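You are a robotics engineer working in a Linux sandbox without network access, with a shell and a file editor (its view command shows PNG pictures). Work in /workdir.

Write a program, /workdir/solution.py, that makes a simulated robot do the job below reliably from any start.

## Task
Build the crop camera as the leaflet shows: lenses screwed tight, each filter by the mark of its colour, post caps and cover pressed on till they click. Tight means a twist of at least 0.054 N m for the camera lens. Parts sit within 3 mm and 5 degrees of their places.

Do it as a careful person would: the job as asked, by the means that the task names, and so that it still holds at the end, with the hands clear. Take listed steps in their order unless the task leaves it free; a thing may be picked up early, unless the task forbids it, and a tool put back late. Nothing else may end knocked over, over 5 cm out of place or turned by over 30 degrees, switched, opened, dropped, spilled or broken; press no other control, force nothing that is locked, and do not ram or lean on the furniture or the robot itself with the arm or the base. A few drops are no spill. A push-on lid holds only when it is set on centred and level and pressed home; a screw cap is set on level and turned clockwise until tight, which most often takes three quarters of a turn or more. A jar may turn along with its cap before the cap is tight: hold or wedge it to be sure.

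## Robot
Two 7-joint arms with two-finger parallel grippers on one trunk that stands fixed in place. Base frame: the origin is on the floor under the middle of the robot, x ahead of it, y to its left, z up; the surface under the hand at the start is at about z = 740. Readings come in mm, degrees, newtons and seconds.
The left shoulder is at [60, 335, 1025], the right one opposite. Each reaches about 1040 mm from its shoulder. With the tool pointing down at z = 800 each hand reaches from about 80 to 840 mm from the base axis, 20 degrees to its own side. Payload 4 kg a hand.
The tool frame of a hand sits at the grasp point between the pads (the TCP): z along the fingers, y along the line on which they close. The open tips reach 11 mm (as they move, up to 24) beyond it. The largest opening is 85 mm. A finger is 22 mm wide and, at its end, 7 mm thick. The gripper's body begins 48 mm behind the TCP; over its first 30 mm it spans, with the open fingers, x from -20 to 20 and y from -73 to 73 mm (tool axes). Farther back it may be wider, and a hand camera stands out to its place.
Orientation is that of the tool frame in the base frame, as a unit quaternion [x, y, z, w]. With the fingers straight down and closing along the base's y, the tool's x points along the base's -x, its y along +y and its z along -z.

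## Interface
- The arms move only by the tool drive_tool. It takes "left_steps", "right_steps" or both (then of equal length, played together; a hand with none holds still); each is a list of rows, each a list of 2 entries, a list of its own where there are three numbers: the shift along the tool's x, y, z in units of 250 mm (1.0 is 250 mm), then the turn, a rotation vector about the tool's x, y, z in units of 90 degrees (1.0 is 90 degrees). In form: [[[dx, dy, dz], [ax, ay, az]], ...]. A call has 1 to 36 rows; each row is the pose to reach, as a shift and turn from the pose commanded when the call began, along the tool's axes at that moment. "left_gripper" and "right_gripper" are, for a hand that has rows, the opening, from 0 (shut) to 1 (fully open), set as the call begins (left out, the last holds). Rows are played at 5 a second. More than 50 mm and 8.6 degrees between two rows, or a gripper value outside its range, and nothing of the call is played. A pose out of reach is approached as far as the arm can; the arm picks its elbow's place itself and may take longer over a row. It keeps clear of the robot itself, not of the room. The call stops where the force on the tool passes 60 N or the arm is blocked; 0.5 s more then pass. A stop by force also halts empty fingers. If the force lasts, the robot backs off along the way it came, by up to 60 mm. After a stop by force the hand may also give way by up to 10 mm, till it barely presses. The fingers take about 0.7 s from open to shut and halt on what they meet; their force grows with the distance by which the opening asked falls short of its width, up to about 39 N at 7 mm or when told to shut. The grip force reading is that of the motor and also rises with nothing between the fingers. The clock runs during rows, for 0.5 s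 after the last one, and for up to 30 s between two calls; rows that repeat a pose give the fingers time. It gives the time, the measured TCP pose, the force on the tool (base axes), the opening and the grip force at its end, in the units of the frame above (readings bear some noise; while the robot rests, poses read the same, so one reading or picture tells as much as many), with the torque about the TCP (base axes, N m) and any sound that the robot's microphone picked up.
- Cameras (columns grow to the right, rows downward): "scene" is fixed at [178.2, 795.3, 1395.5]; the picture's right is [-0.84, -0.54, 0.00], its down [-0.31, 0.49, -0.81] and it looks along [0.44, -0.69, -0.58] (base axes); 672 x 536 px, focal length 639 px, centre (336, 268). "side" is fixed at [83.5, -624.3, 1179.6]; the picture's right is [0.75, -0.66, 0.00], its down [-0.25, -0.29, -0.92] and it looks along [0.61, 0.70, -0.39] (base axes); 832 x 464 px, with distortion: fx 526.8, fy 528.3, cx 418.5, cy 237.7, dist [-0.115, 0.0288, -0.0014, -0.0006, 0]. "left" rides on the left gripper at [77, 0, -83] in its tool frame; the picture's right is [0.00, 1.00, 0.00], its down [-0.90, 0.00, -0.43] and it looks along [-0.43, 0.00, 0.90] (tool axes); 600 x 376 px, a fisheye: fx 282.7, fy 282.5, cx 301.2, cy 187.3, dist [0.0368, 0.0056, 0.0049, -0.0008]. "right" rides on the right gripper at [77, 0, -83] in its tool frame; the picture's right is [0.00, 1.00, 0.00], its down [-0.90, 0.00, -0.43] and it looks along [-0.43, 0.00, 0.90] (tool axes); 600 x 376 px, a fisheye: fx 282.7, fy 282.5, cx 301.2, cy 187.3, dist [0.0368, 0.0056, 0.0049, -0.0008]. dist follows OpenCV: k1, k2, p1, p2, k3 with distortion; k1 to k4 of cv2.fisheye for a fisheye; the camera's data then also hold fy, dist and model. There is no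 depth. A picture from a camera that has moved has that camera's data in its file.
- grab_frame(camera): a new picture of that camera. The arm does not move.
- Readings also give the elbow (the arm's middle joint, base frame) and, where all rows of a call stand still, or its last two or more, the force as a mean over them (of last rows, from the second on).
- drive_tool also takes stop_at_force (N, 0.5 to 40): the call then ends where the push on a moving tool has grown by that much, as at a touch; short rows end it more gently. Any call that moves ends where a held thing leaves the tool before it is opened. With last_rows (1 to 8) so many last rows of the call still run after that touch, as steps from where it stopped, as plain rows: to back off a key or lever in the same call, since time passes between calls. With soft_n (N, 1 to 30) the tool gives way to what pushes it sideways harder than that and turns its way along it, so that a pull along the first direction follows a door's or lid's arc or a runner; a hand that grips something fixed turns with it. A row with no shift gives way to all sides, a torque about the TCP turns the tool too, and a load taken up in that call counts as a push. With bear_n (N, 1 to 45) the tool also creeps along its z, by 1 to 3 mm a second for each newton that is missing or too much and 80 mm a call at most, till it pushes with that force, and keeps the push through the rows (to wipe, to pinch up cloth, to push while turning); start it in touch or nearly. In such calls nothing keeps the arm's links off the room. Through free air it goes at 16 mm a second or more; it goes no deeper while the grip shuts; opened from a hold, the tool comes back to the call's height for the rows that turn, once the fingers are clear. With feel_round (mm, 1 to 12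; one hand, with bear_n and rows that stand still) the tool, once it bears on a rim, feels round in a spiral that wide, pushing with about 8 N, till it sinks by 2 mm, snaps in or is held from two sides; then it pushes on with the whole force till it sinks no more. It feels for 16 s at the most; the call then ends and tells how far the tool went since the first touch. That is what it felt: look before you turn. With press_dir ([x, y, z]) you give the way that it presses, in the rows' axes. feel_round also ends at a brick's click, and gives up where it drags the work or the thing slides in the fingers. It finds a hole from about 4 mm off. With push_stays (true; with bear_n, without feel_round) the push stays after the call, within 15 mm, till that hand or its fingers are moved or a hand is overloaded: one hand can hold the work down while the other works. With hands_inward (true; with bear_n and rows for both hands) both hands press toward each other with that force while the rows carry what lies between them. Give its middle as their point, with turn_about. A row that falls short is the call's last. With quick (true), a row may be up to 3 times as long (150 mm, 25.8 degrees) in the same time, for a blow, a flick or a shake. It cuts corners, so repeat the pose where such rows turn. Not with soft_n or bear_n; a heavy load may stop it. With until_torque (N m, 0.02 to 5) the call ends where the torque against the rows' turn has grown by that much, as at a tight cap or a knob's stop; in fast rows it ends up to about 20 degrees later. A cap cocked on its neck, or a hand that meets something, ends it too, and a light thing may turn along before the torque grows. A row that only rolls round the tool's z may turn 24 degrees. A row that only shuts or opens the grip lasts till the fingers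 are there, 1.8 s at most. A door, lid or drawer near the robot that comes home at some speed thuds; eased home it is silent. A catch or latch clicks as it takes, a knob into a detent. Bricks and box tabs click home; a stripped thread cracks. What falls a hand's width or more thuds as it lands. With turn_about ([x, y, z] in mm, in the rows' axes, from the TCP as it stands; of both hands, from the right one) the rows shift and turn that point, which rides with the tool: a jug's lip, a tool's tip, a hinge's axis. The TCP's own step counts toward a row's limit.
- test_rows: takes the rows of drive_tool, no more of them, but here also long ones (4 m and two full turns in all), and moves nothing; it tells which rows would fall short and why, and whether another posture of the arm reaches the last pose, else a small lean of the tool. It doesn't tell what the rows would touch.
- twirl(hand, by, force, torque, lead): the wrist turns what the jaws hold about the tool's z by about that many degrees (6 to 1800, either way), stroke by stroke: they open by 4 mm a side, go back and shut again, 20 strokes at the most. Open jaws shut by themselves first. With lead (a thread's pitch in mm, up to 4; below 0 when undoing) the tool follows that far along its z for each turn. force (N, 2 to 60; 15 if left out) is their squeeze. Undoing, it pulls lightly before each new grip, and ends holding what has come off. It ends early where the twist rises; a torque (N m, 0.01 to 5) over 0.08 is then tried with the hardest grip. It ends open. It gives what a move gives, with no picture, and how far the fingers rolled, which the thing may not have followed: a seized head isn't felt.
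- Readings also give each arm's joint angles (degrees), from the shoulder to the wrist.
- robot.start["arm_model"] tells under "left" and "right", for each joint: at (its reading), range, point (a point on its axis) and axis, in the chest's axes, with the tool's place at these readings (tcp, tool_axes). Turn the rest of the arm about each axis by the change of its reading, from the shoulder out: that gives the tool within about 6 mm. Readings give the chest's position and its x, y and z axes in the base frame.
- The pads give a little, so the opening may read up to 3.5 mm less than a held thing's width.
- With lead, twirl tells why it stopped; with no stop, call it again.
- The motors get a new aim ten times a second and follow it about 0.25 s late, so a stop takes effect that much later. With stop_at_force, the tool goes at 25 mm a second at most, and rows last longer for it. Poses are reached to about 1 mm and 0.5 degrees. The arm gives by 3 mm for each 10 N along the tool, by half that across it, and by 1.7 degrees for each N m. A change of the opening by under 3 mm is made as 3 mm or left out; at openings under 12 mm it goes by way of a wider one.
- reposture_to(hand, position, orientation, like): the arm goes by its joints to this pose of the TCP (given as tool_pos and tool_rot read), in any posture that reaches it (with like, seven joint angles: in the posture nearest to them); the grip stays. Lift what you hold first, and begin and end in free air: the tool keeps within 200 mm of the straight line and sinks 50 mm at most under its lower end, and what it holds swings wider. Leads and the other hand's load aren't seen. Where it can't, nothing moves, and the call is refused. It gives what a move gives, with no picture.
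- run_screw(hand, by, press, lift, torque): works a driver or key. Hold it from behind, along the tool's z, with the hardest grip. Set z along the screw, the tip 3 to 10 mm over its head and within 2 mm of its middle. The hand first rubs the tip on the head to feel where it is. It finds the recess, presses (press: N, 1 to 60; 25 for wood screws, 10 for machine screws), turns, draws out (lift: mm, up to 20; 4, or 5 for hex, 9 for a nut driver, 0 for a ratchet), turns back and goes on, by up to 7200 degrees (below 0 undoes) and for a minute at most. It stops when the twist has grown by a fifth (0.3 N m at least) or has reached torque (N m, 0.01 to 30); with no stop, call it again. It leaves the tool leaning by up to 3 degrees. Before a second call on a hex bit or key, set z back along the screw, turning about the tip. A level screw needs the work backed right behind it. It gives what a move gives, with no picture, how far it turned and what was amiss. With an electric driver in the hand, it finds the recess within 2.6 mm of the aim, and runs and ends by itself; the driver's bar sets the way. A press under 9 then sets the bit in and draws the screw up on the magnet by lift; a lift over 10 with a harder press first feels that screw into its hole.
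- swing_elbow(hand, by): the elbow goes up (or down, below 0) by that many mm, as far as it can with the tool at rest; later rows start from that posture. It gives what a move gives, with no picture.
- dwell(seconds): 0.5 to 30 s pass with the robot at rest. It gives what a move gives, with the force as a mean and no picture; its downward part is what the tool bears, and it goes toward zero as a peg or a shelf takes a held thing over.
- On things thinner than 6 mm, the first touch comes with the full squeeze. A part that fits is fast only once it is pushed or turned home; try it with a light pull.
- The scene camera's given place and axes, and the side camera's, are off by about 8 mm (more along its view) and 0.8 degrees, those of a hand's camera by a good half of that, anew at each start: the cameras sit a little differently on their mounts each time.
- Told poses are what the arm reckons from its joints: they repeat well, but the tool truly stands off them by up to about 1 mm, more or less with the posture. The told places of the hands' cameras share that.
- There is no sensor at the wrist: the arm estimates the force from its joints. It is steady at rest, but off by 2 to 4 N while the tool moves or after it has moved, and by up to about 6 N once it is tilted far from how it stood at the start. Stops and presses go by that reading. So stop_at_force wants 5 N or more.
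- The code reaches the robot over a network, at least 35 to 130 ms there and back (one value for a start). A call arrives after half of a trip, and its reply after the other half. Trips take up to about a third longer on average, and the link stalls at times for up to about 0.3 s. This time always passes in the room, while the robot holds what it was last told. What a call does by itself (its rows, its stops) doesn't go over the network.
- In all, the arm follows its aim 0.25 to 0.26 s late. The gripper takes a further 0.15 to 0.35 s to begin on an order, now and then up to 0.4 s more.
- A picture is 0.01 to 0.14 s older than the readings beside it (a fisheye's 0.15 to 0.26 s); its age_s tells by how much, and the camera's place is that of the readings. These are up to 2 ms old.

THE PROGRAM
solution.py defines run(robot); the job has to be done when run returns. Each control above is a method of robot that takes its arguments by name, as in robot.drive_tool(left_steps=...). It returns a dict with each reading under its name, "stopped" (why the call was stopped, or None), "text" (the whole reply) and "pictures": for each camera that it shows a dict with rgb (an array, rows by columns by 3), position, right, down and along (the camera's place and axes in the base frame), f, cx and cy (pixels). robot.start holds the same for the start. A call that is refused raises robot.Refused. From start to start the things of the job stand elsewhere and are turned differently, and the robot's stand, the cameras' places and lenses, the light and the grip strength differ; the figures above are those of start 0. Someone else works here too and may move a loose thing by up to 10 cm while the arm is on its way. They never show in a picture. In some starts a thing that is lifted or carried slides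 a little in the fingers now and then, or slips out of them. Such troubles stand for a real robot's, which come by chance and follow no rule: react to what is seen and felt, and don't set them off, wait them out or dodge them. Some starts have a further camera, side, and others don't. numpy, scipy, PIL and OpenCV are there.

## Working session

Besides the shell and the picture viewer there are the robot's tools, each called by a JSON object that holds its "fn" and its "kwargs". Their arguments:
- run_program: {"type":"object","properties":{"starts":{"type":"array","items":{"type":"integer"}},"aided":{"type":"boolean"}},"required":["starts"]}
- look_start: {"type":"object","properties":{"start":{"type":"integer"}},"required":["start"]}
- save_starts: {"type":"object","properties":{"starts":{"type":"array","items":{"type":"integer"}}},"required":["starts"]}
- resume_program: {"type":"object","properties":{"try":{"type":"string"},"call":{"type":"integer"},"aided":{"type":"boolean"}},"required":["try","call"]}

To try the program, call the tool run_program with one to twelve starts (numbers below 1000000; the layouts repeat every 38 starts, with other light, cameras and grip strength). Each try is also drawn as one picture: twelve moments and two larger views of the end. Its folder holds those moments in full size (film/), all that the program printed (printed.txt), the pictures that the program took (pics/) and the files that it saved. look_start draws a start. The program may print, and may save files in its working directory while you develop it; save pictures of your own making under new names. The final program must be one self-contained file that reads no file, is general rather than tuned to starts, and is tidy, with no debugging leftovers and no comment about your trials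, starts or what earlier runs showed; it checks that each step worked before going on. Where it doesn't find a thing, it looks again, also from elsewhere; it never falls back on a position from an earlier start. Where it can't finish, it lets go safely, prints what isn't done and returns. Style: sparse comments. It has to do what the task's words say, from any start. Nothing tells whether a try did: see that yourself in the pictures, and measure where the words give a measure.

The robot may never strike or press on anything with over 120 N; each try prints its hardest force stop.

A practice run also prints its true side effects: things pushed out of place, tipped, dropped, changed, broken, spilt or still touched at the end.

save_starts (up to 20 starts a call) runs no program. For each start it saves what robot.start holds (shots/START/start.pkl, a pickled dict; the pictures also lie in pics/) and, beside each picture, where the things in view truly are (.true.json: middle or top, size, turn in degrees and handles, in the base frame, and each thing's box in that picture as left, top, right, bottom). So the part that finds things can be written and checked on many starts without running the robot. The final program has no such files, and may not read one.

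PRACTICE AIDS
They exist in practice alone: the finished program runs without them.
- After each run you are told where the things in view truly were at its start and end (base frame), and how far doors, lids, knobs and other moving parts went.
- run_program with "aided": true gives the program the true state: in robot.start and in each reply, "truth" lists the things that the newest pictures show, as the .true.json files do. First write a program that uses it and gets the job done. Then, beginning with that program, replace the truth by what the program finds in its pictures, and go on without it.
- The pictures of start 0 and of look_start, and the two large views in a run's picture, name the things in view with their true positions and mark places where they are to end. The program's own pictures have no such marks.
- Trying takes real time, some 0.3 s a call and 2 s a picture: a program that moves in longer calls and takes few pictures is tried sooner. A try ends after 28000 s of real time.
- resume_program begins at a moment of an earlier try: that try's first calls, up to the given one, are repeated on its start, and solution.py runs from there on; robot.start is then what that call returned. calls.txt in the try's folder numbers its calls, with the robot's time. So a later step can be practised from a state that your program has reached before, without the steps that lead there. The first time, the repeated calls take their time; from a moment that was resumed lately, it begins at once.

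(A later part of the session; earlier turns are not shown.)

```bash
cd /workdir && cat src/d_arm.py src/e_plan.py
```

```text
# ---------------------------------------------------------------- room and arms

@lru_cache(None)
def pad_points(opening):
    gap, tip = opening / 2, fingertip(opening)
    points = [(x, gap + y, tip - back) for x in np.linspace(-11, 11, 7) for y in (0, 3.5, 7) for back in (0,)]
    points += [(x, gap + y, tip - back) for x in (-11, 11) for y in (0, 7) for back in range(4, 40, 4)]
    points += [(x, gap + 11 + back / 7, tip - back) for x in (-8, -3, 3, 8) for back in range(8, 44, 6)]
    return np.vstack([np.array(points) * (1, side, 1) for side in (-1, 1)])


@lru_cache(None)
def body_points(opening):
    points = []
    for block in finger_blocks(opening)[4:]:
        for face in np.split(block, 2):
            for a, b in zip(face, np.roll(face, 1, 0)):
                line = np.linspace(a, b, int(norm(a - b) / 12) + 1, endpoint=False)
                points += [line, line * (0, 1, 1)]
    for z in range(-90, -380, -25):
        points.append(lifted(rim(rod(90 if z > -160 else 130, 0, 0, ANY), 45.0)[0], z))
    points.append(apply(CAMERA, np.array(list(product(range(-24, 25, 12), range(-24, 25, 12), (3, -35))))))
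    return np.unique(np.vstack(points).round(), axis=0)


@lru_cache(None)
def hand_corners(width, opening):
    points = np.vstack([pad_points(width), pad_points(opening)]), body_points(opening)
    return [cloud[ConvexHull(cloud).vertices] for cloud in points]


def way_out(poses):
    """Upward, but never along the line on which the fingers close."""
    closing = poses[..., :3, 1]
    return unit(Z - closing * closing[..., 2:])


def raised(poses, height):
    return at(spot(poses) + way_out(poses) * height, poses)


def clears_table(poses, width, opening):
    pads, body = ((poses[:, 2, :3] @ corners.T).min(1) + poses[:, 2, 3] for corners in hand_corners(width, opening))
    return (pads > TABLE + 0.7) & (body > TABLE + 4)


class Terrain:
    """How high things stand at each place. The finger pads may touch the thing named as skip."""

    CORNER, SIZE = np.array([50, -800]), (1200, 1600)

    def __init__(self, things, skip=None, floor=TABLE):
        self.bare = np.full(self.SIZE, floor, np.float32)
        self.add(self.bare, [thing for thing in things if thing is not skip])
        self.whole = self.add(self.bare.copy(), [thing for thing in things if thing is skip])
        self.widened = {}

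    def cells(self, points):
        cells = np.clip(np.round(points[..., :2] - self.CORNER).astype(int), 0, np.array(self.SIZE) - 1)
        return cells[..., 0], cells[..., 1]

    def add(self, heights, things):
        for thing in things:
            cloud = apply(thing.pose, thing.shape.cloud)
            np.maximum.at(heights, self.cells(cloud), np.float32(cloud[:, 2]))
        return heights

    def headroom(self, poses, points, margin, whole=True):
        """For each pose, the least height of the points over whatever stands within margin of them."""
        if (margin, whole) not in self.widened:
            form = cv2.getStructuringElement(cv2.MORPH_ELLIPSE if 1 < margin < 5 else cv2.MORPH_RECT, (2 * margin + 1,) * 2)
            self.widened[margin, whole] = cv2.dilate(self.whole if whole else self.bare, form)
        placed = apply(poses, points)
        return (placed[..., 2] - self.widened[margin, whole][self.cells(placed)]).min(-1)

    def hover(self, pose, opening):
        """The lowest pose over a grasp at which the fingers have room to open fully."""
        poses = np.array([raised(pose, height) for height in range(32, 99, 6)])
        points = np.vstack([pad_points(gap) for gap in (*range(opening, 85, 12), 85)] + [body_points(85)])
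        return poses[np.append(self.headroom(poses[:-1], points, 7) > 4, True).argmax()]

    def crowding(self, poses, width, opening):
        """A cost for each pose of a hand that opens from width to opening: inf where it would touch."""
        pads = np.vstack([pad_points(width), pad_points(opening)])
        room = self.headroom(poses, pads, 1, False)
        cost = np.where(room > 0.7, 1.5 * np.maximum(2 - room, 0), np.inf)
        free = poses[room > 0.7]
        body = self.headroom(free, body_points(opening), 7)
        cost[room > 0.7] += (1.5 * (self.headroom(free, pads, 2, False) < 0.7)
                             + 1.0 * (self.headroom(free, pads, 4, False) < 0.7)
                             + np.where(body > 4, np.maximum(14 - body, 0) / 5, np.inf))
        return cost


def yaw_of(poses):
    x, z = poses[..., :3, 0], poses[..., :3, 2]
    return heading(-x - x[..., 2:] * (z - Z) / (1 - z[..., 2:]))


class Arm:
    NEAR, REACH = 300, 732

    def __init__(self, robot, side):
        self.robot, self.side = robot, side
        self.sign = 1 if side == "left" else -1
        self.shoulder = np.array(robot.start["chest position"]) + (60, 335 * self.sign, 0)
        self.offset = np.eye(4)
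        self.load = self.width = None
        self.clicked = False
        self.read(robot.start)
        self.aim = self.pose

    def read(self, reply):
        self.pose = shift(reply[self.side + "_tool_pos"])
        self.pose[:3, :3] = Rotation.from_quat(reply[self.side + "_tool_rot"]).as_matrix()
        self.opening = reply[self.side + "_opening"]
        self.force = np.array(reply[self.side + "_force"])
        self.joints = reply[self.side + "_joint angles"]
        self.elbow = reply[self.side + "_elbow"]

    def call(self, name, **arguments):
        try:
            reply = getattr(self.robot, name)(**arguments)
        except self.robot.Refused as refusal:
            raise Trouble(str(refusal))
        self.read(reply)
        self.clicked |= any(sound in reply["text"] for sound in ("snap", "click"))
        return reply

    def look(self):
        picture = self.robot.grab_frame(camera=self.side)["pictures"][self.side]
        return View(picture, self.pose, self.opening, self.offset)

    # reach

    def wrist(self, poses):
        return spot(poses) - 310 * poses[..., :3, 2] - self.shoulder

    def twist(self, poses):
        """The hand's yaw, counted from the middle of the last joint's range."""
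        return wrap(yaw_of(poses) - heading(self.wrist(poses)) - 180)

    def strain(self, poses):
        """A cost for each pose: inf where the arm cannot take it, or only with the wrist nearly straight."""
        wrist, pointing = self.wrist(poses), poses[..., :3, 2]
        span = norm(wrist)
        crook = np.arccos(np.clip((span ** 2 - 78000) / (630 * span), -1, 1))
        dip = np.arcsin(wrist[..., 2] / span) - crook
        forearm = unit(wrist * (1, 1, 0)) * np.cos(dip)[..., None] + Z * np.sin(dip)[..., None]
        bend = angle(wrist, pointing) - np.degrees(crook)
        inward = -self.sign * wrist[..., 1]
        fine = ((span < self.REACH) & (span > 330) & (angle(forearm, pointing) < 108) & (bend > 15)
                & (abs(self.twist(poses)) < 160) & (wrist[..., 0] > np.clip(inward, 100, 215)) & (inward < 620))
        return np.where(fine, np.maximum(span - 705, 0) ** 2 / 500 + np.maximum(inward - 335, 0) / 200
                        + np.maximum(30 - bend, 0) / 10, np.inf)

    def in_reach(self, pose):
        """The pose, moved toward or away from the shoulder as far as the reach calls for."""
        wrist = self.wrist(pose)
        limits = np.sqrt(np.maximum(np.square([self.NEAR, self.REACH]) - wrist[2] ** 2, 0))
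        return shift(unit(wrist[:2]) * np.clip(norm(wrist[:2]), *limits) - wrist[:2], 0) @ pose

    def leaning(self, pose, pivot):
        """The pose, tipped about a point as far as the reach calls for."""
        axis = np.cross(Z, unit((self.shoulder - pivot) * (1, 1, 0))) * np.sign(norm(self.wrist(pose)) - 500)
        poses = shift(pivot) @ np.array([turn(axis * lean) for lean in np.arange(0, 25, 0.5)]) @ shift(-pivot) @ pose
        spans = norm(self.wrist(poses[:-1]) + Z * 10)
        return poses[np.append((spans > self.NEAR) & (spans < self.REACH), True).argmax()]

    def overlook(self, point, height, twist, terrain):
        """A pose from which the camera sees the point clear of the fingers."""
        attitude = down(heading(point - self.shoulder) + 180 + twist, 14)
        sight = (attitude @ CAMERA @ turn(X * 12))[:3, 2]
        pose = self.in_reach(self.leaning(at(point + sight * height / sight[2] - spot(attitude @ CAMERA), attitude), point))
        return self.in_reach(shift(Z * self.lift(pose[None], terrain, 85)) @ pose)

    def upright(self, tip, twist, opening):
        """The most upright pose within reach that has the fingertips at tip."""
        return self.leaning(at(tip + Z * fingertip(opening), down(heading(self.shoulder - tip) + twist)), tip)

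    def lift(self, poses, terrain, opening):
        """How far each pose must be raised for the hand and its load to be well clear of everything."""
        gaps = {round(self.opening), round(self.opening if opening is None else opening)}
        points = [outline(gap) for gap in gaps for outline in (pad_points, body_points)]
        points = np.vstack(points + ([self.load.hull] if self.load else []))
        floor = apply(poses, points)[..., 2].min(1) - TABLE
        return np.maximum(14 - terrain.headroom(poses, points, 20), 30 - floor).clip(0)

    # moving

    def play(self, rows, end, options):
        """Returns whether a stop that was asked for ended the rows."""
        reply = self.call("drive_tool", **{self.side + "_steps": rows}, **options)
        if not reply["stopped"] and "out of reach" not in reply["text"]:
            self.aim = end
            return False
        self.aim = self.pose
        if "as was asked" not in reply["text"]:
            raise Trouble(f"{self.side} arm: {reply['stopped'] or 'out of reach'}")
        return True

    def drive(self, poses, opening=None, **options):
        poses = np.array(poses)
        if opening is not None:
            options[self.side + "_gripper"] = float(np.clip(opening / 85, 0, 1))
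        while len(poses):
            steps = inverse(self.aim) @ poses[:36]
            turns = Rotation.from_matrix(steps[:, :3, :3]).as_rotvec(degrees=True)
            count = np.append(norm(turns) > 155, True).argmax()
            if self.play(np.stack([spot(steps) / 250, turns / 90], 1)[:count].tolist(), poses[count - 1], options):
                return True
            poses = poses[count:]
        return False

    def line(self, goals, step=45.0, degrees=8.3):
        poses = [self.aim]
        for goal in goals:
            start = poses[-1]
            way, spin = spot(goal) - spot(start), turn_of(goal @ inverse(start))
            count = int(max(norm(way) / step, norm(spin) / degrees)) + 1
            poses += [at(spot(start) + way * k / count, turn(spin * k / count) @ start) for k in range(1, count + 1)]
        return poses[1:]

    def move(self, goal, step=30.0, opening=None, rest=0):
        self.drive(self.line([goal], step) + [goal] * rest, opening)

    def grip(self, opening):
        self.drive([self.aim], opening)

    def creep(self, goal, force=6.0, step=3.0):
        """Goes straight to the goal unless it meets something. Returns how far it fell short."""
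        start, way = self.aim, unit(spot(goal) - spot(self.aim))
        if self.drive(self.line([goal], step), stop_at_force=force):
            self.aim = at(spot(start) + way * ((spot(self.pose) - spot(start)) @ way), goal)
        return (spot(goal) - spot(self.pose)) @ way

    def feel(self, radius, force):
        """Bears down and feels round for the hole. Returns whether the load sank in or is held from two sides."""
        reply = self.call("drive_tool", **{self.side + "_steps": [[[0, 0, 0], [0, 0, 0]]] * 3},
                          bear_n=force, feel_round=radius, press_dir=(-self.aim[2, :3]).tolist())
        self.aim = at(spot(self.pose), self.aim)
        return "it sank" in reply["text"]

    def travel(self, goal, terrain, opening=None):
        """Goes to the goal over whatever stands in the way, keeping the last joint within its range."""
        ends = np.array([self.aim, goal])
        twists = self.twist(ends)
        if abs(twists[0]) > 120 and twists[0] * self.joints[6] * self.sign > 0:
            twists[0] -= 360 * np.sign(twists[0])
        yaws = twists + heading(self.wrist(ends)) + 180
        leans = np.array([turn_of(swing(-Z, pose[:3, 2])) for pose in ends])
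        count = int(max(norm(spot(goal) - spot(self.aim)) / 40,
                        np.hypot(yaws[1] - yaws[0], norm(leans[1] - leans[0])) / 7.7)) + 1
        between = lambda pair: np.linspace(*pair, count + 1)
        path = np.array([at(position, turn(lean) @ down(yaw))
                         for position, lean, yaw in zip(between(spot(ends)), between(leans), between(yaws))])
        lift = self.lift(path, terrain, opening)
        heights = np.pad(path[:, 2, 3] + lift, 1, mode="edge")
        path[:, 2, 3] = np.maximum.reduce([heights[1:-1], heights[:-2] - 12, heights[2:] - 12])
        stations = [self.in_reach(pose) for pose in path[bool(lift[0] < 1):-1 if lift[-1] < 1 else None]]
        self.drive(self.line(stations + [goal]) + [goal] * 2, opening)
        error = self.pose @ inverse(goal)
        if norm(spot(self.pose) - spot(goal)) > 2 or norm(turn_of(error)) > 0.8:
            self.aim = self.pose
            self.move(goal, rest=2)
        else:
            self.aim = at(spot(goal) + 0.25 * (spot(self.pose) - spot(goal)), turn(turn_of(error) / 2) @ goal)

    def spin(self, degrees, sink=0.0):
        """Turns clockwise about the tool's own axis while going sink along it."""
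        shares = np.linspace(0, 1, int(abs(degrees) / 23) + 2)[1:]
        rows = [[[0, 0, sink * share / 250], [0, 0, degrees * share / 90]] for share in shares]
        self.play(rows, self.aim @ shift(Z * sink) @ turn(Z * degrees), {})


# ---------------------------------------------------------------- planning

Grasp = namedtuple("Grasp", "cost arm pose width opening")
Hold = namedtuple("Hold", "frame contact width cost yaws rolls")
Goals = namedtuple("Goals", "poses costs seated")

PITCHES = (0, 8, -8, 15, -15, 22, -22, 30, -30, 35, -35, 40, -40, 50, 55, 60)


def opening_for(width):
    return min(85, round(width) + (10 if width < 40 else 18))


def holds(part):
    """Where the pads can take a part; in each frame, y is the line on which they close."""
    shape, axis = part.shape, part.pose[:3, 2]

    def frame(position, along):
        across = unit(np.cross(Z, along))
        pose = shift(position)
        pose[:3, :3] = np.c_[along, across, np.cross(along, across)]
        return pose

    def patch(xs, zs, width):
        return np.array([(x, y, z) for y in (-width / 2, width / 2) for x in xs for z in zs], float)

    if shape.round:
        body = shape.solids[0]
        middle = apply(part.pose, Z * (body.top + body.bottom) / 2)
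        line = np.linspace(-1, 1, 7) * ((body.top - body.bottom) / 2 - 1.5)
        if abs(axis[2]) > 0.7:
            upright = at(middle, swing(Z, axis * np.sign(axis[2])))
            return [Hold(upright, patch([0], line, 0), shape.width, 0, range(0, 360, 15), [0])]
        ends = frame(part.position, unit(np.cross(axis, Z)))
        return [Hold(frame(middle, axis), patch(line, [0], 0), shape.width, 0, (0, 180), (0, 8, -8, 16, -16)),
                Hold(ends, patch((-3, 0, 3), (0, 2, 4), 0), shape.top - shape.bottom, 2, (0, 180), [0])]
    stations, height, levels = {
        BOARD: ([0], 5, (-3, -1, 1, 3)),
        MOUNT: ([25, -25, 38, -38, 55, -55, 75, -75], 0, (-3, -1, 1, 3)),
        COVER: ([0, 25, -25, 50, -50, 75, -75], 8, (-6, 0, 6, 12))}[shape]
    own = float(np.degrees(np.arcsin(part.pose[2, 1])))
    rolls = sorted({0, -own, *(sign * roll - own for roll in (6, 12, 18, 24) for sign in (1, -1))})
    found = [Hold(part.pose @ shift(x, 0, height), patch((-6, 0, 6), levels, shape.width), shape.width,
                  abs(x) / 40, (0, 180), rolls) for x in stations]
    return found + [Hold(part.pose @ shift(0, y, 6) @ turn(Z * 90), patch((-2, 2), (-2, 0, 2), 18), 18, 5, (0, 180), [0])
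                    for y in (-18.5, 18.5) if shape is BOARD]


def misfit(shape, held):
    """How far a part, held at this pose in the tool frame, is from lying flat between the pads."""
    return abs(90 - angle(held[:3, 2], Y)) if shape.round else 90 - abs(90 - angle(held[:3, 1], Y))


def squared(shape, held, limit=9):
    """The pose in the tool frame once the pads have centred the part and, if it is nearly so, flattened it."""
    error = misfit(shape, held)
    if error < limit:
        axis = held[:3, 2 if shape.round else 1]
        flat = axis * (1, 0, 1) if shape.round else Y * np.sign(axis[1])
        pivot = shift(0, 0, 18)
        held = pivot @ swing(axis, flat) @ inverse(pivot) @ held
    return shift(0, -held[1, 3], 0) @ held if error < limit or shape.round else held


def stance(poses):
    """0: upright, 1: lying, 2: upside down."""
    return np.digitize(angle(poses[..., :3, 2], Z), (45, 135))


def seat_goals(shape, seat):
    turns = range(0, 360, 10) if shape.round else (0,) if shape is BOARD else (0, 180)
    return Goals(np.array([seat @ turn(Z * yaw) for yaw in turns]), np.zeros(len(turns)), True)


def table_goals(part, terrain, on_table, arms):
    """Free places where a part may be put down for a fresh grip; the nearer to upright, the better."""
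    shape = part.shape
    attitudes = [(np.eye(4), 0), (turn(Z * 15), 0), (part.pose, 9 if shape.round else 2)]
    attitudes += [(turn(Y * 90) @ turn(Z * roll), 0) for roll in range(0, 360, 15) if shape.round]
    stances = np.array([resting(shape, (0, 0), turn(Z * yaw) @ attitude).pose
                        for attitude, _ in attitudes for yaw in range(0, 360, 30)])
    stance_costs = (np.repeat([cost for _, cost in attitudes], 12) + 11 * stance(stances)
                    + 25 * part.handled * (stance(stances) >= stance(part.pose)))
    places = np.array(list(product(range(340, 700, 30), range(-420, 421, 30))), float)
    places = places[on_table(places + (0, shape.radius)) & on_table(places - (shape.radius, 0))
                    & on_table(places - (0, shape.radius))]
    favourite = (550, np.clip(part.position[1], -120, 120)) if shape.round else (470, 0)
    poses, costs = [], []
    for place in sorted(places, key=lambda place: norm((place - favourite) * (1, 0.7))):
        moved = shift(place, 0) @ stances
        if any(norm(place - spot(other[0])[:2]) < 45 for other in poses) or terrain.headroom(
                moved[0], np.zeros((1, 3)), 32, False) < -shape.bottom - 1:
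            continue
        cost = stance_costs + len(costs) / 4 + later_strain(moved, arms)
        free = np.isfinite(cost) & (terrain.headroom(moved, shape.hull, 32, False) > -1)
        if free.any():
            poses.append(moved[free])
            costs.append(cost[free])
        if len(poses) == 8:
            break
    if not poses:
        raise Trouble("no free place on the table")
    return Goals(np.vstack(poses), np.hstack(costs), False)


def later_strain(stances, arms):
    """A lying part will have to be taken aslant, from its top end."""
    slanted = np.array([down(yaw, 40) for yaw in heading(stances[:, :3, 2])])
    poses = at(spot(stances) - 18 * slanted[:, :3, 2], slanted)
    return np.where(abs(stances[:, 2, 2]) < 0.7, np.min([arm.strain(poses) for arm in arms], 0), 0)


def choose_goal(arm, shape, held, width, goals, terrain, start, limit=np.inf, leeway=0.0):
    """The cheapest of the goals for a part held so: its cost and the part's pose there."""
    best = np.inf, None
    if goals.seated and misfit(shape, held) > 9:
        return best
    width = round(width)
    opening = width + (6 if width < 40 else 12)
    tools = shift(Z * leeway) @ goals.poses @ inverse(held)
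    tilt = angle(tools[:, :3, 2], -Z)
    costs = goals.costs + (tilt / 33) ** 2
    fine = np.flatnonzero((tilt < 80) & (costs < limit))
    fine = fine[clears_table(tools[fine], width, opening)]
    hover = shift(Z * (LEAD[shape] + 22 if goals.seated else 20)) @ tools[fine]
    costs[fine] += arm.strain(tools[fine]) + arm.strain(hover) + abs(arm.twist(hover) - arm.twist(start)) / 200
    fine = fine[costs[fine].argsort()]
    for batch in np.array_split(fine, len(fine) // 40 + 1):
        if not len(batch) or costs[batch[0]] >= min(best[0], limit):
            break
        totals = costs[batch] + terrain.crowding(tools[batch], width, opening)
        if totals.min() < best[0]:
            best = totals.min(), goals.poses[batch[totals.argmin()]]
    return best


def choose_grasp(arms, part, goals, terrain, preference):
    """The best way to take a part so that it can also be brought to one of the goals."""
    options = []
    for number, hold in enumerate(holds(part)):
        width = round(hold.width)
        tip, opening = fingertip(width), opening_for(width)
        keys = list(product(hold.yaws, PITCHES, hold.rolls))
        attitudes = hold.frame @ np.array([down(*key) for key in keys])
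        slips = np.array([(x, 0, tip - depth) for x in (0, 3, -3, 6, -6) for depth in (0, 1.5, 3, 4.5, 6, 7.5, 10)])
        poses = (attitudes[:, None] @ np.array([shift(-slip) for slip in slips])).reshape(-1, 4, 4)
        contact = apply(inverse(poses) @ hold.frame, hold.contact)
        grip = np.clip(np.minimum(11 - abs(contact[..., 0]), tip - contact[..., 2]) / 3, 0, 1)
        grip = grip.reshape(len(poses), 2, -1).mean(2).min(1)
        askew = np.degrees(np.arccos(np.minimum(abs(poses[:, :3, 1] @ hold.frame[:3, 1]), 1))) * (not part.shape.round)
        tilt = angle(poses[:, :3, 2], -Z)
        base = (hold.cost + np.where(grip > 0.3, 6 * (1 - grip), np.inf) + tilt / 35 + (tilt / 45) ** 2
                + np.degrees(np.arcsin(abs(poses[:, 2, 1]))) / 10 + askew / 3 + np.tile(abs(slips[:, 0]), len(keys)) / 12)
        strains = [arm.strain(poses) + arm.strain(raised(poses, 50)) + preference(arm, poses) for arm in arms]
        fine = np.isfinite(base + np.min(strains, 0)) & clears_table(poses, width, opening)
        base[~fine] = np.inf
        base[fine] += terrain.crowding(poses[fine], width, opening)
        fine &= np.isfinite(base)
        base[fine] += terrain.crowding(raised(poses[fine], 12), opening, opening)
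        for arm, strain in zip(arms, strains):
            for k in np.flatnonzero(np.isfinite(base + strain)):
                alike = keys[k // len(slips)][len(hold.yaws) > 2:]
                options.append((Grasp(base[k] + strain[k], arm, poses[k], width, opening),
                                (arm, number, alike, k % len(slips))))
    best, tried = Grasp(np.inf, *[None] * 4), set()
    for grasp, kind in sorted(options, key=lambda option: option[0].cost):
        limit = best.cost - grasp.cost - 0.5
        if goals.costs.min() > limit or len(tried) > 1200:
            break
        if kind not in tried:
            tried.add(kind)
            held = squared(part.shape, inverse(grasp.pose) @ part.pose)
            cost, _ = choose_goal(grasp.arm, part.shape, held, grasp.width, goals, terrain, grasp.pose, limit)
            best = grasp._replace(cost=grasp.cost + cost) if cost < limit else best
    return best
```

```bash
cd /workdir && cat src/f_job.py
```

```text
# ---------------------------------------------------------------- the job

STOCK = {COVER: 1, RACK: 1, BOARD: 1, MOUNT: 1, TRAY: 1, **dict.fromkeys(FILTERS.values(), 1), CAP: 2, LENS: 4}
OUTLOOKS = ((0, 12, 490, 230), (90, 15, 600, 300), (180, 20, 720, 260))


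def apart(a, b):
    """How far two poses differ, with a degree counted as a millimetre."""
    return norm(spot(a) - spot(b)) + np.degrees(np.arccos(np.clip(
        ((a[..., :3, :3] * b[..., :3, :3]).sum((-1, -2)) - 1) / 2, -1, 1)))


class Job:
    def __init__(self, robot):
        self.arms = [Arm(robot, side) for side in ("left", "right")]
        self.busy = None
        self.built, self.loose = [], []
        self.on_table = None

    @property
    def frame(self):
        return self.built[1].pose

    def things(self, without=None):
        return [thing for thing in self.built + self.loose if thing is not without]

    def missing(self, shape):
        return STOCK[shape] - sum(thing.shape is shape for thing in self.things())

    def terrain(self, skip=None):
        return Terrain(self.things(), skip, TABLE if self.built else TABLE + 60)

    def use(self, arm):
        if self.busy not in (None, arm):
            self.park(self.busy)
        self.busy = arm
        return arm

    def park(self, arm):
        place = np.array([380, 450 * arm.sign, 1000])
        twist = np.clip(arm.twist(arm.aim), -120, 120)
        arm.travel(at(place, down(heading(place - arm.shoulder) + 180 + twist)), self.terrain())

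    def nearest_arm(self, point):
        return self.use(min(self.arms, key=lambda arm: max(norm(point - arm.shoulder), 700) - (arm is self.busy)))

    # looking

    def look_around(self, round_=0):
        views = []
        for arm in sorted(self.arms, key=lambda arm: arm is not self.busy):
            for yaw, pitch, x, y in OUTLOOKS:
                attitude = down(arm.sign * (yaw + 20 * (round_ % 2)), pitch)
                eye = np.array([x, y * arm.sign, 1060]) - (round_ % 3) * np.array([15, 60 * arm.sign, 20])
                self.use(arm).travel(at(eye - spot(attitude @ CAMERA), attitude), self.terrain(), 85)
                views.append((arm, arm.look()))
        return views

    def look_at(self, arm, point, height, twist):
        terrain = self.terrain()
        self.use(arm).travel(arm.overlook(point, height, twist, terrain), terrain, 85)
        return arm.look()

    def get_bearings(self, round_):
        """Finds the jig, calibrates both hand cameras on it and then finds everything else."""
        self.built, self.loose = [], []
        for arm in self.arms:
            arm.offset = np.eye(4)
        taken = self.look_around(round_)
        views = [view for _, view in taken]
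        self.on_table = table_top(views)
        jig = find_long(JIG, views, [], self.on_table)
        if not jig:
            raise Trouble("the jig is not found")
        if jig.pose[:2, 1] @ jig.position[:2] < 0:
            jig.pose = jig.pose @ turn(Z * 180)
        self.loose = [thing for thing in [find_leaflet(views)] if thing]
        for arm in sorted(self.arms, key=lambda arm: arm is not self.busy):
            twists = np.array([110, 0, -110]) * np.copysign(1, arm.twist(arm.aim))
            close = [self.look_at(arm, jig.position, height, twist) for height, twist in zip((230, 190, 220), twists)]
            arm.offset, jig = camera_offset(close + [view for owner, view in taken if owner is arm], jig)
            note("calibrated", arm.side, spot(arm.offset), turn_of(arm.offset), jig)  # dev
            taken += [(arm, view) for view in close]
        self.built = [jig, Thing(BACK, jig.pose)]
        self.take_stock([View(view.picture, view.tool, view.opening, arm.offset) for arm, view in taken])

    def take_stock(self, views, area=BENCH_AREA):
        """Searches the pictures for the things whose place is not known."""
        for shape in STOCK:
            missing = self.missing(shape)
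            if missing > 0 and shape.round:
                self.loose += find_small(shape, views, self.things(), self.on_table, missing, area)
            elif missing > 0:
                self.loose += [thing for thing in [find_long(shape, views, self.things(), self.on_table, area)] if thing]
        note("stock", *self.loose)  # dev

    def search_work(self, shape, views):
        """Looks on top of the work for a part that is missing, or whose place elsewhere is in doubt."""
        doubtful = [thing for thing in self.loose if thing.shape is shape and thing.quality < 0.6][-1:]
        rival = None if self.missing(shape) or not doubtful else doubtful[0]
        if rival or self.missing(shape):
            found = find_perched(shape, views, self.things(rival), self.frame)
            if found and found.quality > (rival.quality if rival else 0):
                self.loose = [thing for thing in self.loose if thing is not rival] + [found]
                note("fallen", found, views=views)  # dev

    def update(self, things, views):
        """Measures things anew and forgets those that are gone."""
        for thing in things:
            again = remeasure(thing, nearest_views(views, thing, 2), self.things(thing))
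            note("update", again, views=views)  # dev
            if again.quality > 0.25:
                thing.pose, thing.quality = again.pose, again.quality
            else:
                self.loose.remove(thing)

    def survey(self, round_):
        views = [view for _, view in self.look_around(round_)]
        self.update([thing for thing in self.loose if thing.shape in STOCK], views)
        self.take_stock(views)

    def search(self, arm, point):
        """Looks round a point from two sides for whatever is missing."""
        twist = np.clip(arm.twist(arm.aim), -140, 140)
        views = [self.look_at(arm, point, 240, turned) for turned in (twist, twist - np.copysign(100, twist))]
        self.update([thing for thing in self.loose if thing.shape in LEAD and norm(thing.position - point) < 160
                     and max(view.share_seen(thing) for view in views) > 0.9], views)
        self.take_stock(views, (point[:2] - 280, point[:2] + 280))
        for shape in (shape for shape in LEAD if self.missing(shape) and self.built[0].near(Thing(shape, shift(point)), 60)):
            self.loose += [thing for thing in [find_fallen(shape, views, self.things(), point)] if thing]
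            note("fallen", self.loose[-1], views=views)  # dev

    def inspect(self, arm, part, views):
        """Takes a close look at a part and its neighbours; if it has gone, searches round about."""
        self.update([thing for thing in self.loose if thing is part or (
            thing.shape in LEAD and thing.near(part, 40) and views[0].share_seen(thing) > 0.9)], views)
        note("evidence", evidence(part, views[0], self.things()))  # dev
        if part in self.loose and evidence(part, views[0], self.things()) < 0.17:
            self.loose.remove(part)
        if part not in self.loose:
            self.search(arm, part.position)
            raise Trouble(f"the {part.shape.name} is not where it was")

    def measure_work(self, view, load=()):
        """Finds the camera under construction again, as this arm sees it."""
        for group, play in ((self.built, 2.5), (self.built[1:], 0.4)):
            result = fit(group, [view], (play, play, 0.2, 0.05, 0.05, play / 5), self.things() + list(load), 2 + play)
            if result.quality > 0.25:
                motion = on_jig(result.motion @ self.frame) @ inverse(self.frame)
                for thing in group:
                    thing.pose = motion @ thing.pose
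            note("work", result.quality, result.count, Thing(JIG, self.frame))  # dev
        note(draw=self.built, views=[view], others=self.things() + list(load))  # dev

    def measure_load(self, arm, view):
        if arm.opening < arm.width - 4:
            raise Trouble(f"the {arm.load.shape.name} slipped out")
        found = find_load(arm.load.moved(view.tool), view, self.things())
        note("load", found, "change", spot(inverse(view.tool) @ found.pose) - arm.load.position, views=[view])  # dev
        if found.quality > 0.3:
            arm.load = found.moved(inverse(view.tool))
        return arm.load.moved(view.tool)

    # handling

    def plan_grasp(self, parts, seat, preference):
        """The part and grasp that lead to the seat, or else to a better place on the table."""
        plans = []
        for detour, part in product((0, 5), parts):
            if min((plan[0] for plan in plans), default=np.inf) > 6 or not detour:
                terrain = self.terrain(part)
                goals = (table_goals(part, terrain, self.on_table, self.arms) if detour
                         else seat_goals(part.shape, self.frame @ seat))
                grasp = choose_grasp(self.arms, part, goals, terrain, preference)
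                plans.append((grasp.cost + detour - part.quality, part, grasp))
                note("plan", detour, grasp.cost, grasp.arm and grasp.arm.side, grasp.pose)  # dev
        cost, part, grasp = min(plans, key=lambda plan: plan[0])
        if not np.isfinite(cost):
            self.loose = [thing for thing in self.loose if thing not in parts]
            raise Trouble(f"no way to take the {part.shape.name}")
        return part, grasp

    def approach(self, parts, seat):
        """Brings a hand over one of the parts, having looked at that part from two places."""
        part, grasp = self.plan_grasp(parts, seat, lambda arm, poses: 0.5 * (arm is not self.busy))
        arm = self.use(grasp.arm)
        twist = np.clip(arm.twist(grasp.pose), -140, 140)
        views = [self.look_at(arm, part.position, 145 if part.shape.round else 190, twist)]
        self.inspect(arm, part, views)
        for _ in range(4):
            first = grasp
            _, grasp = self.plan_grasp([part], seat, lambda other, poses: 3 * (other is not first.arm) + np.minimum(
                np.maximum(apart(poses, first.pose) - 20, 0) / 15, 3))
            before, arm = part.pose, self.use(grasp.arm)
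            terrain = self.terrain()
            arm.travel(arm.in_reach(terrain.hover(grasp.pose, grasp.opening)), terrain, 85)
            self.inspect(arm, part, [arm.look()] + views)
            if norm(part.position - spot(before)) < 3 and angle(part.pose[:3, 2], before[:3, 2]) < 7:
                pivot = swing(before[:3, 2], part.pose[:3, 2]) if part.shape.round else part.pose @ inverse(before)
                motion = turn(Z * turn_of(pivot)[2]) @ shift(-spot(before))
                return part, grasp._replace(pose=shift(part.position[:2], before[2, 3]) @ motion @ grasp.pose)
        raise Trouble(f"cannot get over the {part.shape.name}")

    def pick(self, parts, seat):
        part, (_, arm, goal, width, opening) = self.approach(parts, seat)
        arm.grip(opening)
        arm.move(raised(goal, 22), 15, rest=1)
        if arm.creep(goal) > 2.5:
            raise Trouble(f"the fingers do not get down round the {part.shape.name}")
        arm.grip(0)
        if not -3.5 < arm.opening - width < 7:
            arm.grip(opening)
            raise Trouble(f"the {part.shape.name} is not in the fingers")
        self.loose.remove(part)
        flush = arm.opening < width + 0.7 and not part.shape.round
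        arm.load = Thing(part.shape, squared(part.shape, inverse(arm.pose) @ part.pose, 30 if flush else 9))
        arm.width = width
        arm.drive([raised(goal, height) for height in (4, 9, 16, 26, 38, 38, 38)])
        self.measure_load(arm, arm.look())
        return arm

    def choose(self, arm, goals):
        terrain = self.terrain()
        for leeway in (0, 1.2):
            cost, goal = choose_goal(arm, arm.load.shape, arm.load.pose, arm.width, goals, terrain, arm.aim, leeway=leeway)
            if goal is not None:
                break
        note("goal", cost, goal @ inverse(arm.load.pose) if goal is not None else None)  # dev
        return goal

    def let_go(self, arm):
        """Opens and draws back. Returns the part where it was left."""
        part, arm.load = arm.load.moved(arm.pose), None
        arm.grip(arm.width + (7 if arm.width < 40 else 14))
        arm.drive(arm.line([raised(arm.aim, 45)], 10))
        return part

    def put_down(self, arm):
        for _ in range(3):
            goal = self.choose(arm, table_goals(arm.load.moved(arm.aim), self.terrain(), self.on_table, self.arms))
            if goal is None:
                raise Trouble(f"nowhere to put the {arm.load.shape.name}")
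            hover = shift(Z * 20) @ goal @ inverse(arm.load.pose)
            arm.travel(hover, self.terrain())
            self.measure_load(arm, arm.look())
            if apart(shift(Z * 20) @ goal @ inverse(arm.load.pose), hover) < 12:
                break
        arm.move(shift(Z * 15) @ goal @ inverse(arm.load.pose))
        arm.creep(shift(Z * -6) @ goal @ inverse(arm.load.pose), 5)
        part = self.let_go(arm)
        note("DETOUR", part.shape.name)  # dev
        part.handled = True
        self.loose.append(part)

    def line_up(self, arm, seat):
        """Brings the held part just over its seat. Returns the tool's pose with the part seated, or None."""
        shape = arm.load.shape
        for _ in range(4):
            goal = self.choose(arm, seat_goals(shape, self.frame @ seat))
            if goal is None:
                return None
            local = inverse(self.frame) @ goal

            def tool(height):
                return shift(Z * height) @ self.frame @ local @ inverse(arm.load.pose)

            arm.travel(tool(LEAD[shape] + 22), self.terrain())
            for height in (LEAD[shape] + 6, LEAD[shape] + 4):
                before = tool(0)
                view = arm.look()
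                self.measure_work(view, [self.measure_load(arm, view)])
                if apart(tool(0), before) > 10:
                    break
                arm.move(tool(height), 10, rest=2)
            else:
                return tool(0)
        raise Trouble(f"the {shape.name} does not stay put in the fingers")

    def set_in(self, arm, seat):
        """Lowers the held part into its seat, unless the grip does not allow that."""
        shape = arm.load.shape
        slack = {LENS: 0.7, COVER: 3}.get(shape, 2.2)
        for _ in range(3):
            tool = self.line_up(arm, seat)
            if tool is None:
                return False
            for force in (6, 11):
                arm.creep(shift(Z * -5) @ tool, force, 2)
                note("down", arm.pose[2, 3] - tool[2, 3])  # dev
                if arm.pose[2, 3] - tool[2, 3] < slack:
                    return True
            caught = arm.feel(3, 12)
            note("felt", spot(arm.pose) - spot(tool))  # dev
            if arm.pose[2, 3] - tool[2, 3] < (5 if caught else slack):
                return True
            arm.move(shift(Z * (LEAD[shape] + 22)) @ at(spot(arm.pose), tool), 8)
        raise Trouble(f"the {shape.name} does not go in")

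    def check_seat(self, arm, part):
        """Makes sure by sight that a part sits where it should; one that is a little cocked is pressed down."""
        arm.move(arm.aim, opening=85, rest=4)
        view, twist = arm.look(), np.clip(arm.twist(arm.aim), -140, 140)
        for turned in (twist, twist - np.copysign(90, twist), None):
            self.measure_work(view)
            found = refine(part, [view], (2, 2, 2, 3, 3, 2), self.things(part), 4)
            note("check", found, found.position - part.position, views=[view])  # dev
            tilt = angle(found.pose[:3, 2], Z)
            if found.quality > 0.2 and norm(found.position - part.position) < 4:
                if tilt < (12 if part.shape is LENS else 4):
                    return True
                self.press(arm, part, 12)
            note("UNSURE")  # dev
            if turned is not None:
                view = self.look_at(arm, part.position, 150, turned)
        return False

    def recover(self):
        """Gets the working hand clear and empty, and looks for what it may have lost."""
        arm = self.busy
        arm.aim = arm.pose
        lost = arm.load and arm.opening < arm.width - 4
        if lost:
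            lost, arm.load = arm.load.moved(arm.pose), None
        if not arm.load:
            arm.grip(arm.opening + 6)
        if arm.pose[2, 3] < TABLE + 110:
            arm.move(arm.in_reach(raised(arm.pose, 40)), 12)
        if arm.load:
            self.put_down(arm)
        if lost:
            self.search(arm, np.r_[lost.position[:2], TABLE])

    def persist(self, step, tries):
        """Runs a step until it works."""
        for round_ in range(tries):
            try:
                if round_:
                    self.recover()
                return step(round_)
            except Trouble as trouble:
                note("TROUBLE", str(trouble))  # dev
                last = trouble
        raise last

    # the steps

    def fit_part(self, shape, place):
        seat = shift(place, 0, SEATS[shape][0])

        def attempt(round_):
            if round_ % 4 == 3 or round_ and self.missing(shape) or all(thing.shape is not shape for thing in self.loose):
                self.survey(round_)
            for _ in range(4):
                parts = [thing for thing in self.loose if thing.shape is shape]
                if not parts:
                    raise Trouble(f"the {shape.name} is not found")
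                arm = self.pick(parts, seat)
                if self.set_in(arm, seat):
                    break
                self.put_down(arm)
            else:
                raise Trouble(f"no grip is found that brings the {shape.name} to its place")
            self.let_go(arm)
            part = Thing(shape, self.frame @ seat)
            self.built.append(part)
            if not self.check_seat(arm, part):
                self.built.remove(part)
                self.search(arm, part.position)
                raise Trouble(f"the {shape.name} does not sit in its place")
            return part

        return self.persist(attempt, 9)

    def press(self, arm, part, force):
        """Presses on a part with the shut fingertips, up to that force or until something clicks."""
        twist = np.clip(arm.twist(arm.aim), -140, 140)
        pose = arm.upright(part.position + Z * part.shape.top, twist, 0)
        arm.travel(shift(Z * 20) @ pose, self.terrain(), 0)
        arm.creep(shift(Z * -6) @ pose, step=2)
        push = arm.force[2] - 1
        while not arm.clicked and arm.force[2] - push < force and arm.pose[2, 3] > pose[2, 3] - 8:
            arm.move(shift(Z * -3.5) @ arm.aim, 1.5, rest=1)
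        arm.move(shift(Z * 25) @ pose, 8)

    def press_home(self, part):
        def attempt(round_):
            if not any(arm.clicked for arm in self.arms):
                self.press(self.nearest_arm(part.position), part, 50)
            if not any(arm.clicked for arm in self.arms):
                raise Trouble(f"the {part.shape.name} does not click")

        self.persist(attempt, 3)
        part.pose = part.pose @ shift(Z * np.diff(SEATS[part.shape]))
        for arm in self.arms:
            arm.clicked = False

    def tighten(self, lens):
        """Runs a lens down its thread in long strokes, then twists it tight."""
        strokes = [0, 1, 2, 3]

        def attempt(round_):
            arm = self.nearest_arm(lens.position)

            def pose(twist, depth):
                tip = apply(self.frame, inverse(self.frame)[:3] @ lens.pose[:, 3] * (1, 1, 0)) + Z * (SEATS[LENS][0] + 2 - depth)
                return arm.upright(tip, twist, 18)

            def slant(twist):
                """How far the fingers are from closing across the mount, where they have most room."""
                return abs(wrap(2 * (yaw_of(pose(twist, 0)) - heading(self.frame[:, 0])))) / 2

            start = min(range(100, 156, 5), key=lambda twist: sum(50 < slant(twist - k) < 76 for k in (0, 255)))
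            arm.travel(shift(Z * 30) @ pose(start, 0), self.terrain(), 50)
            self.measure_work(arm.look())
            arm.move(shift(Z * 14) @ pose(start, 0), opening=24, rest=3)
            while strokes:
                self.take_lens(arm, pose(start, 0.7 * strokes.pop(0)))
                arm.spin(255, 0.7)
                arm.grip(23)
                arm.move(shift(Z * 12) @ arm.aim)
                if strokes:
                    arm.spin(-255)
            last = min(range(-70, 111, 5), key=lambda twist: slant(twist - 40))
            for _ in range(6):
                arm.spin(wrap(arm.twist(arm.aim)) - last)
                self.take_lens(arm, pose(last, 2.8), None)
                reply = arm.call("twirl", hand=arm.side, by=80, force=15, torque=0.15, lead=1)
                arm.aim = arm.pose
                arm.move(shift(Z * 14) @ arm.aim)
                if "rose to the torque" in reply["text"]:
                    return
            raise Trouble("a lens does not come tight")

        self.persist(attempt, 3)
        lens.pose = lens.pose @ shift(Z * np.diff(SEATS[LENS]))

    @staticmethod
    def take_lens(arm, pose, squeeze=15.5):
        arm.move(shift(Z * 12) @ pose)
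        if arm.creep(pose, 8, 4) > 3:
            raise Trouble("the fingers do not get down round a lens")
        if squeeze:
            arm.grip(squeeze)
            if abs(arm.opening - LENS.width) > 1.3:
                arm.grip(26)
                raise Trouble("a lens is not in the fingers")

    def read_bands(self, board):
        """The colour of the board's mark at each port."""
        def attempt(round_):
            arm = self.nearest_arm(board.position)
            twist = np.clip(arm.twist(arm.aim) + 70 * round_ * -np.sign(arm.twist(arm.aim)), -140, 140)
            view = self.look_at(arm, board.position, 170, twist)
            self.measure_work(view)
            marks = read_marks(board, [view])
            order = max(permutations(range(4)), key=lambda rows: marks[rows, range(4)].sum())
            note("marks", marks.round(2).tolist(), order)  # dev
            if np.sort(marks[order, range(4)])[1] < 0.3:
                raise Trouble("the colour marks cannot be read")
            return [list(BANDS.values())[row] for row in order]

        return self.persist(attempt, 4)

    def build(self, todo):
        self.persist(self.get_bearings, 4)
        bands = self.read_bands(self.fit_part(BOARD, 0))
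        todo.remove("board")
        self.fit_part(MOUNT, 0)
        todo.remove("lens mount")
        for post in POSTS:
            self.press_home(self.fit_part(CAP, post))
        todo.remove("post caps")
        for port in PORTS:
            self.tighten(self.fit_part(LENS, port))
        todo.remove("lenses")
        for port, tint in zip(PORTS, bands):
            self.fit_part(FILTERS[tint], port)
        todo.remove("filters")
        self.press_home(self.fit_part(COVER, 0))
        todo.remove("cover")


def run(robot):
    job = Job(robot)
    todo = ["board", "lens mount", "post caps", "lenses", "filters", "cover"]
    try:
        job.build(todo)
    except Trouble as trouble:
        print(f"Stopped: {trouble}. Not done: {', '.join(todo)}.")
    try:
        if todo:
            job.recover()
        job.park(job.busy)
    except Trouble as trouble:
        print(f"The hand could not be cleared: {trouble}.")
```

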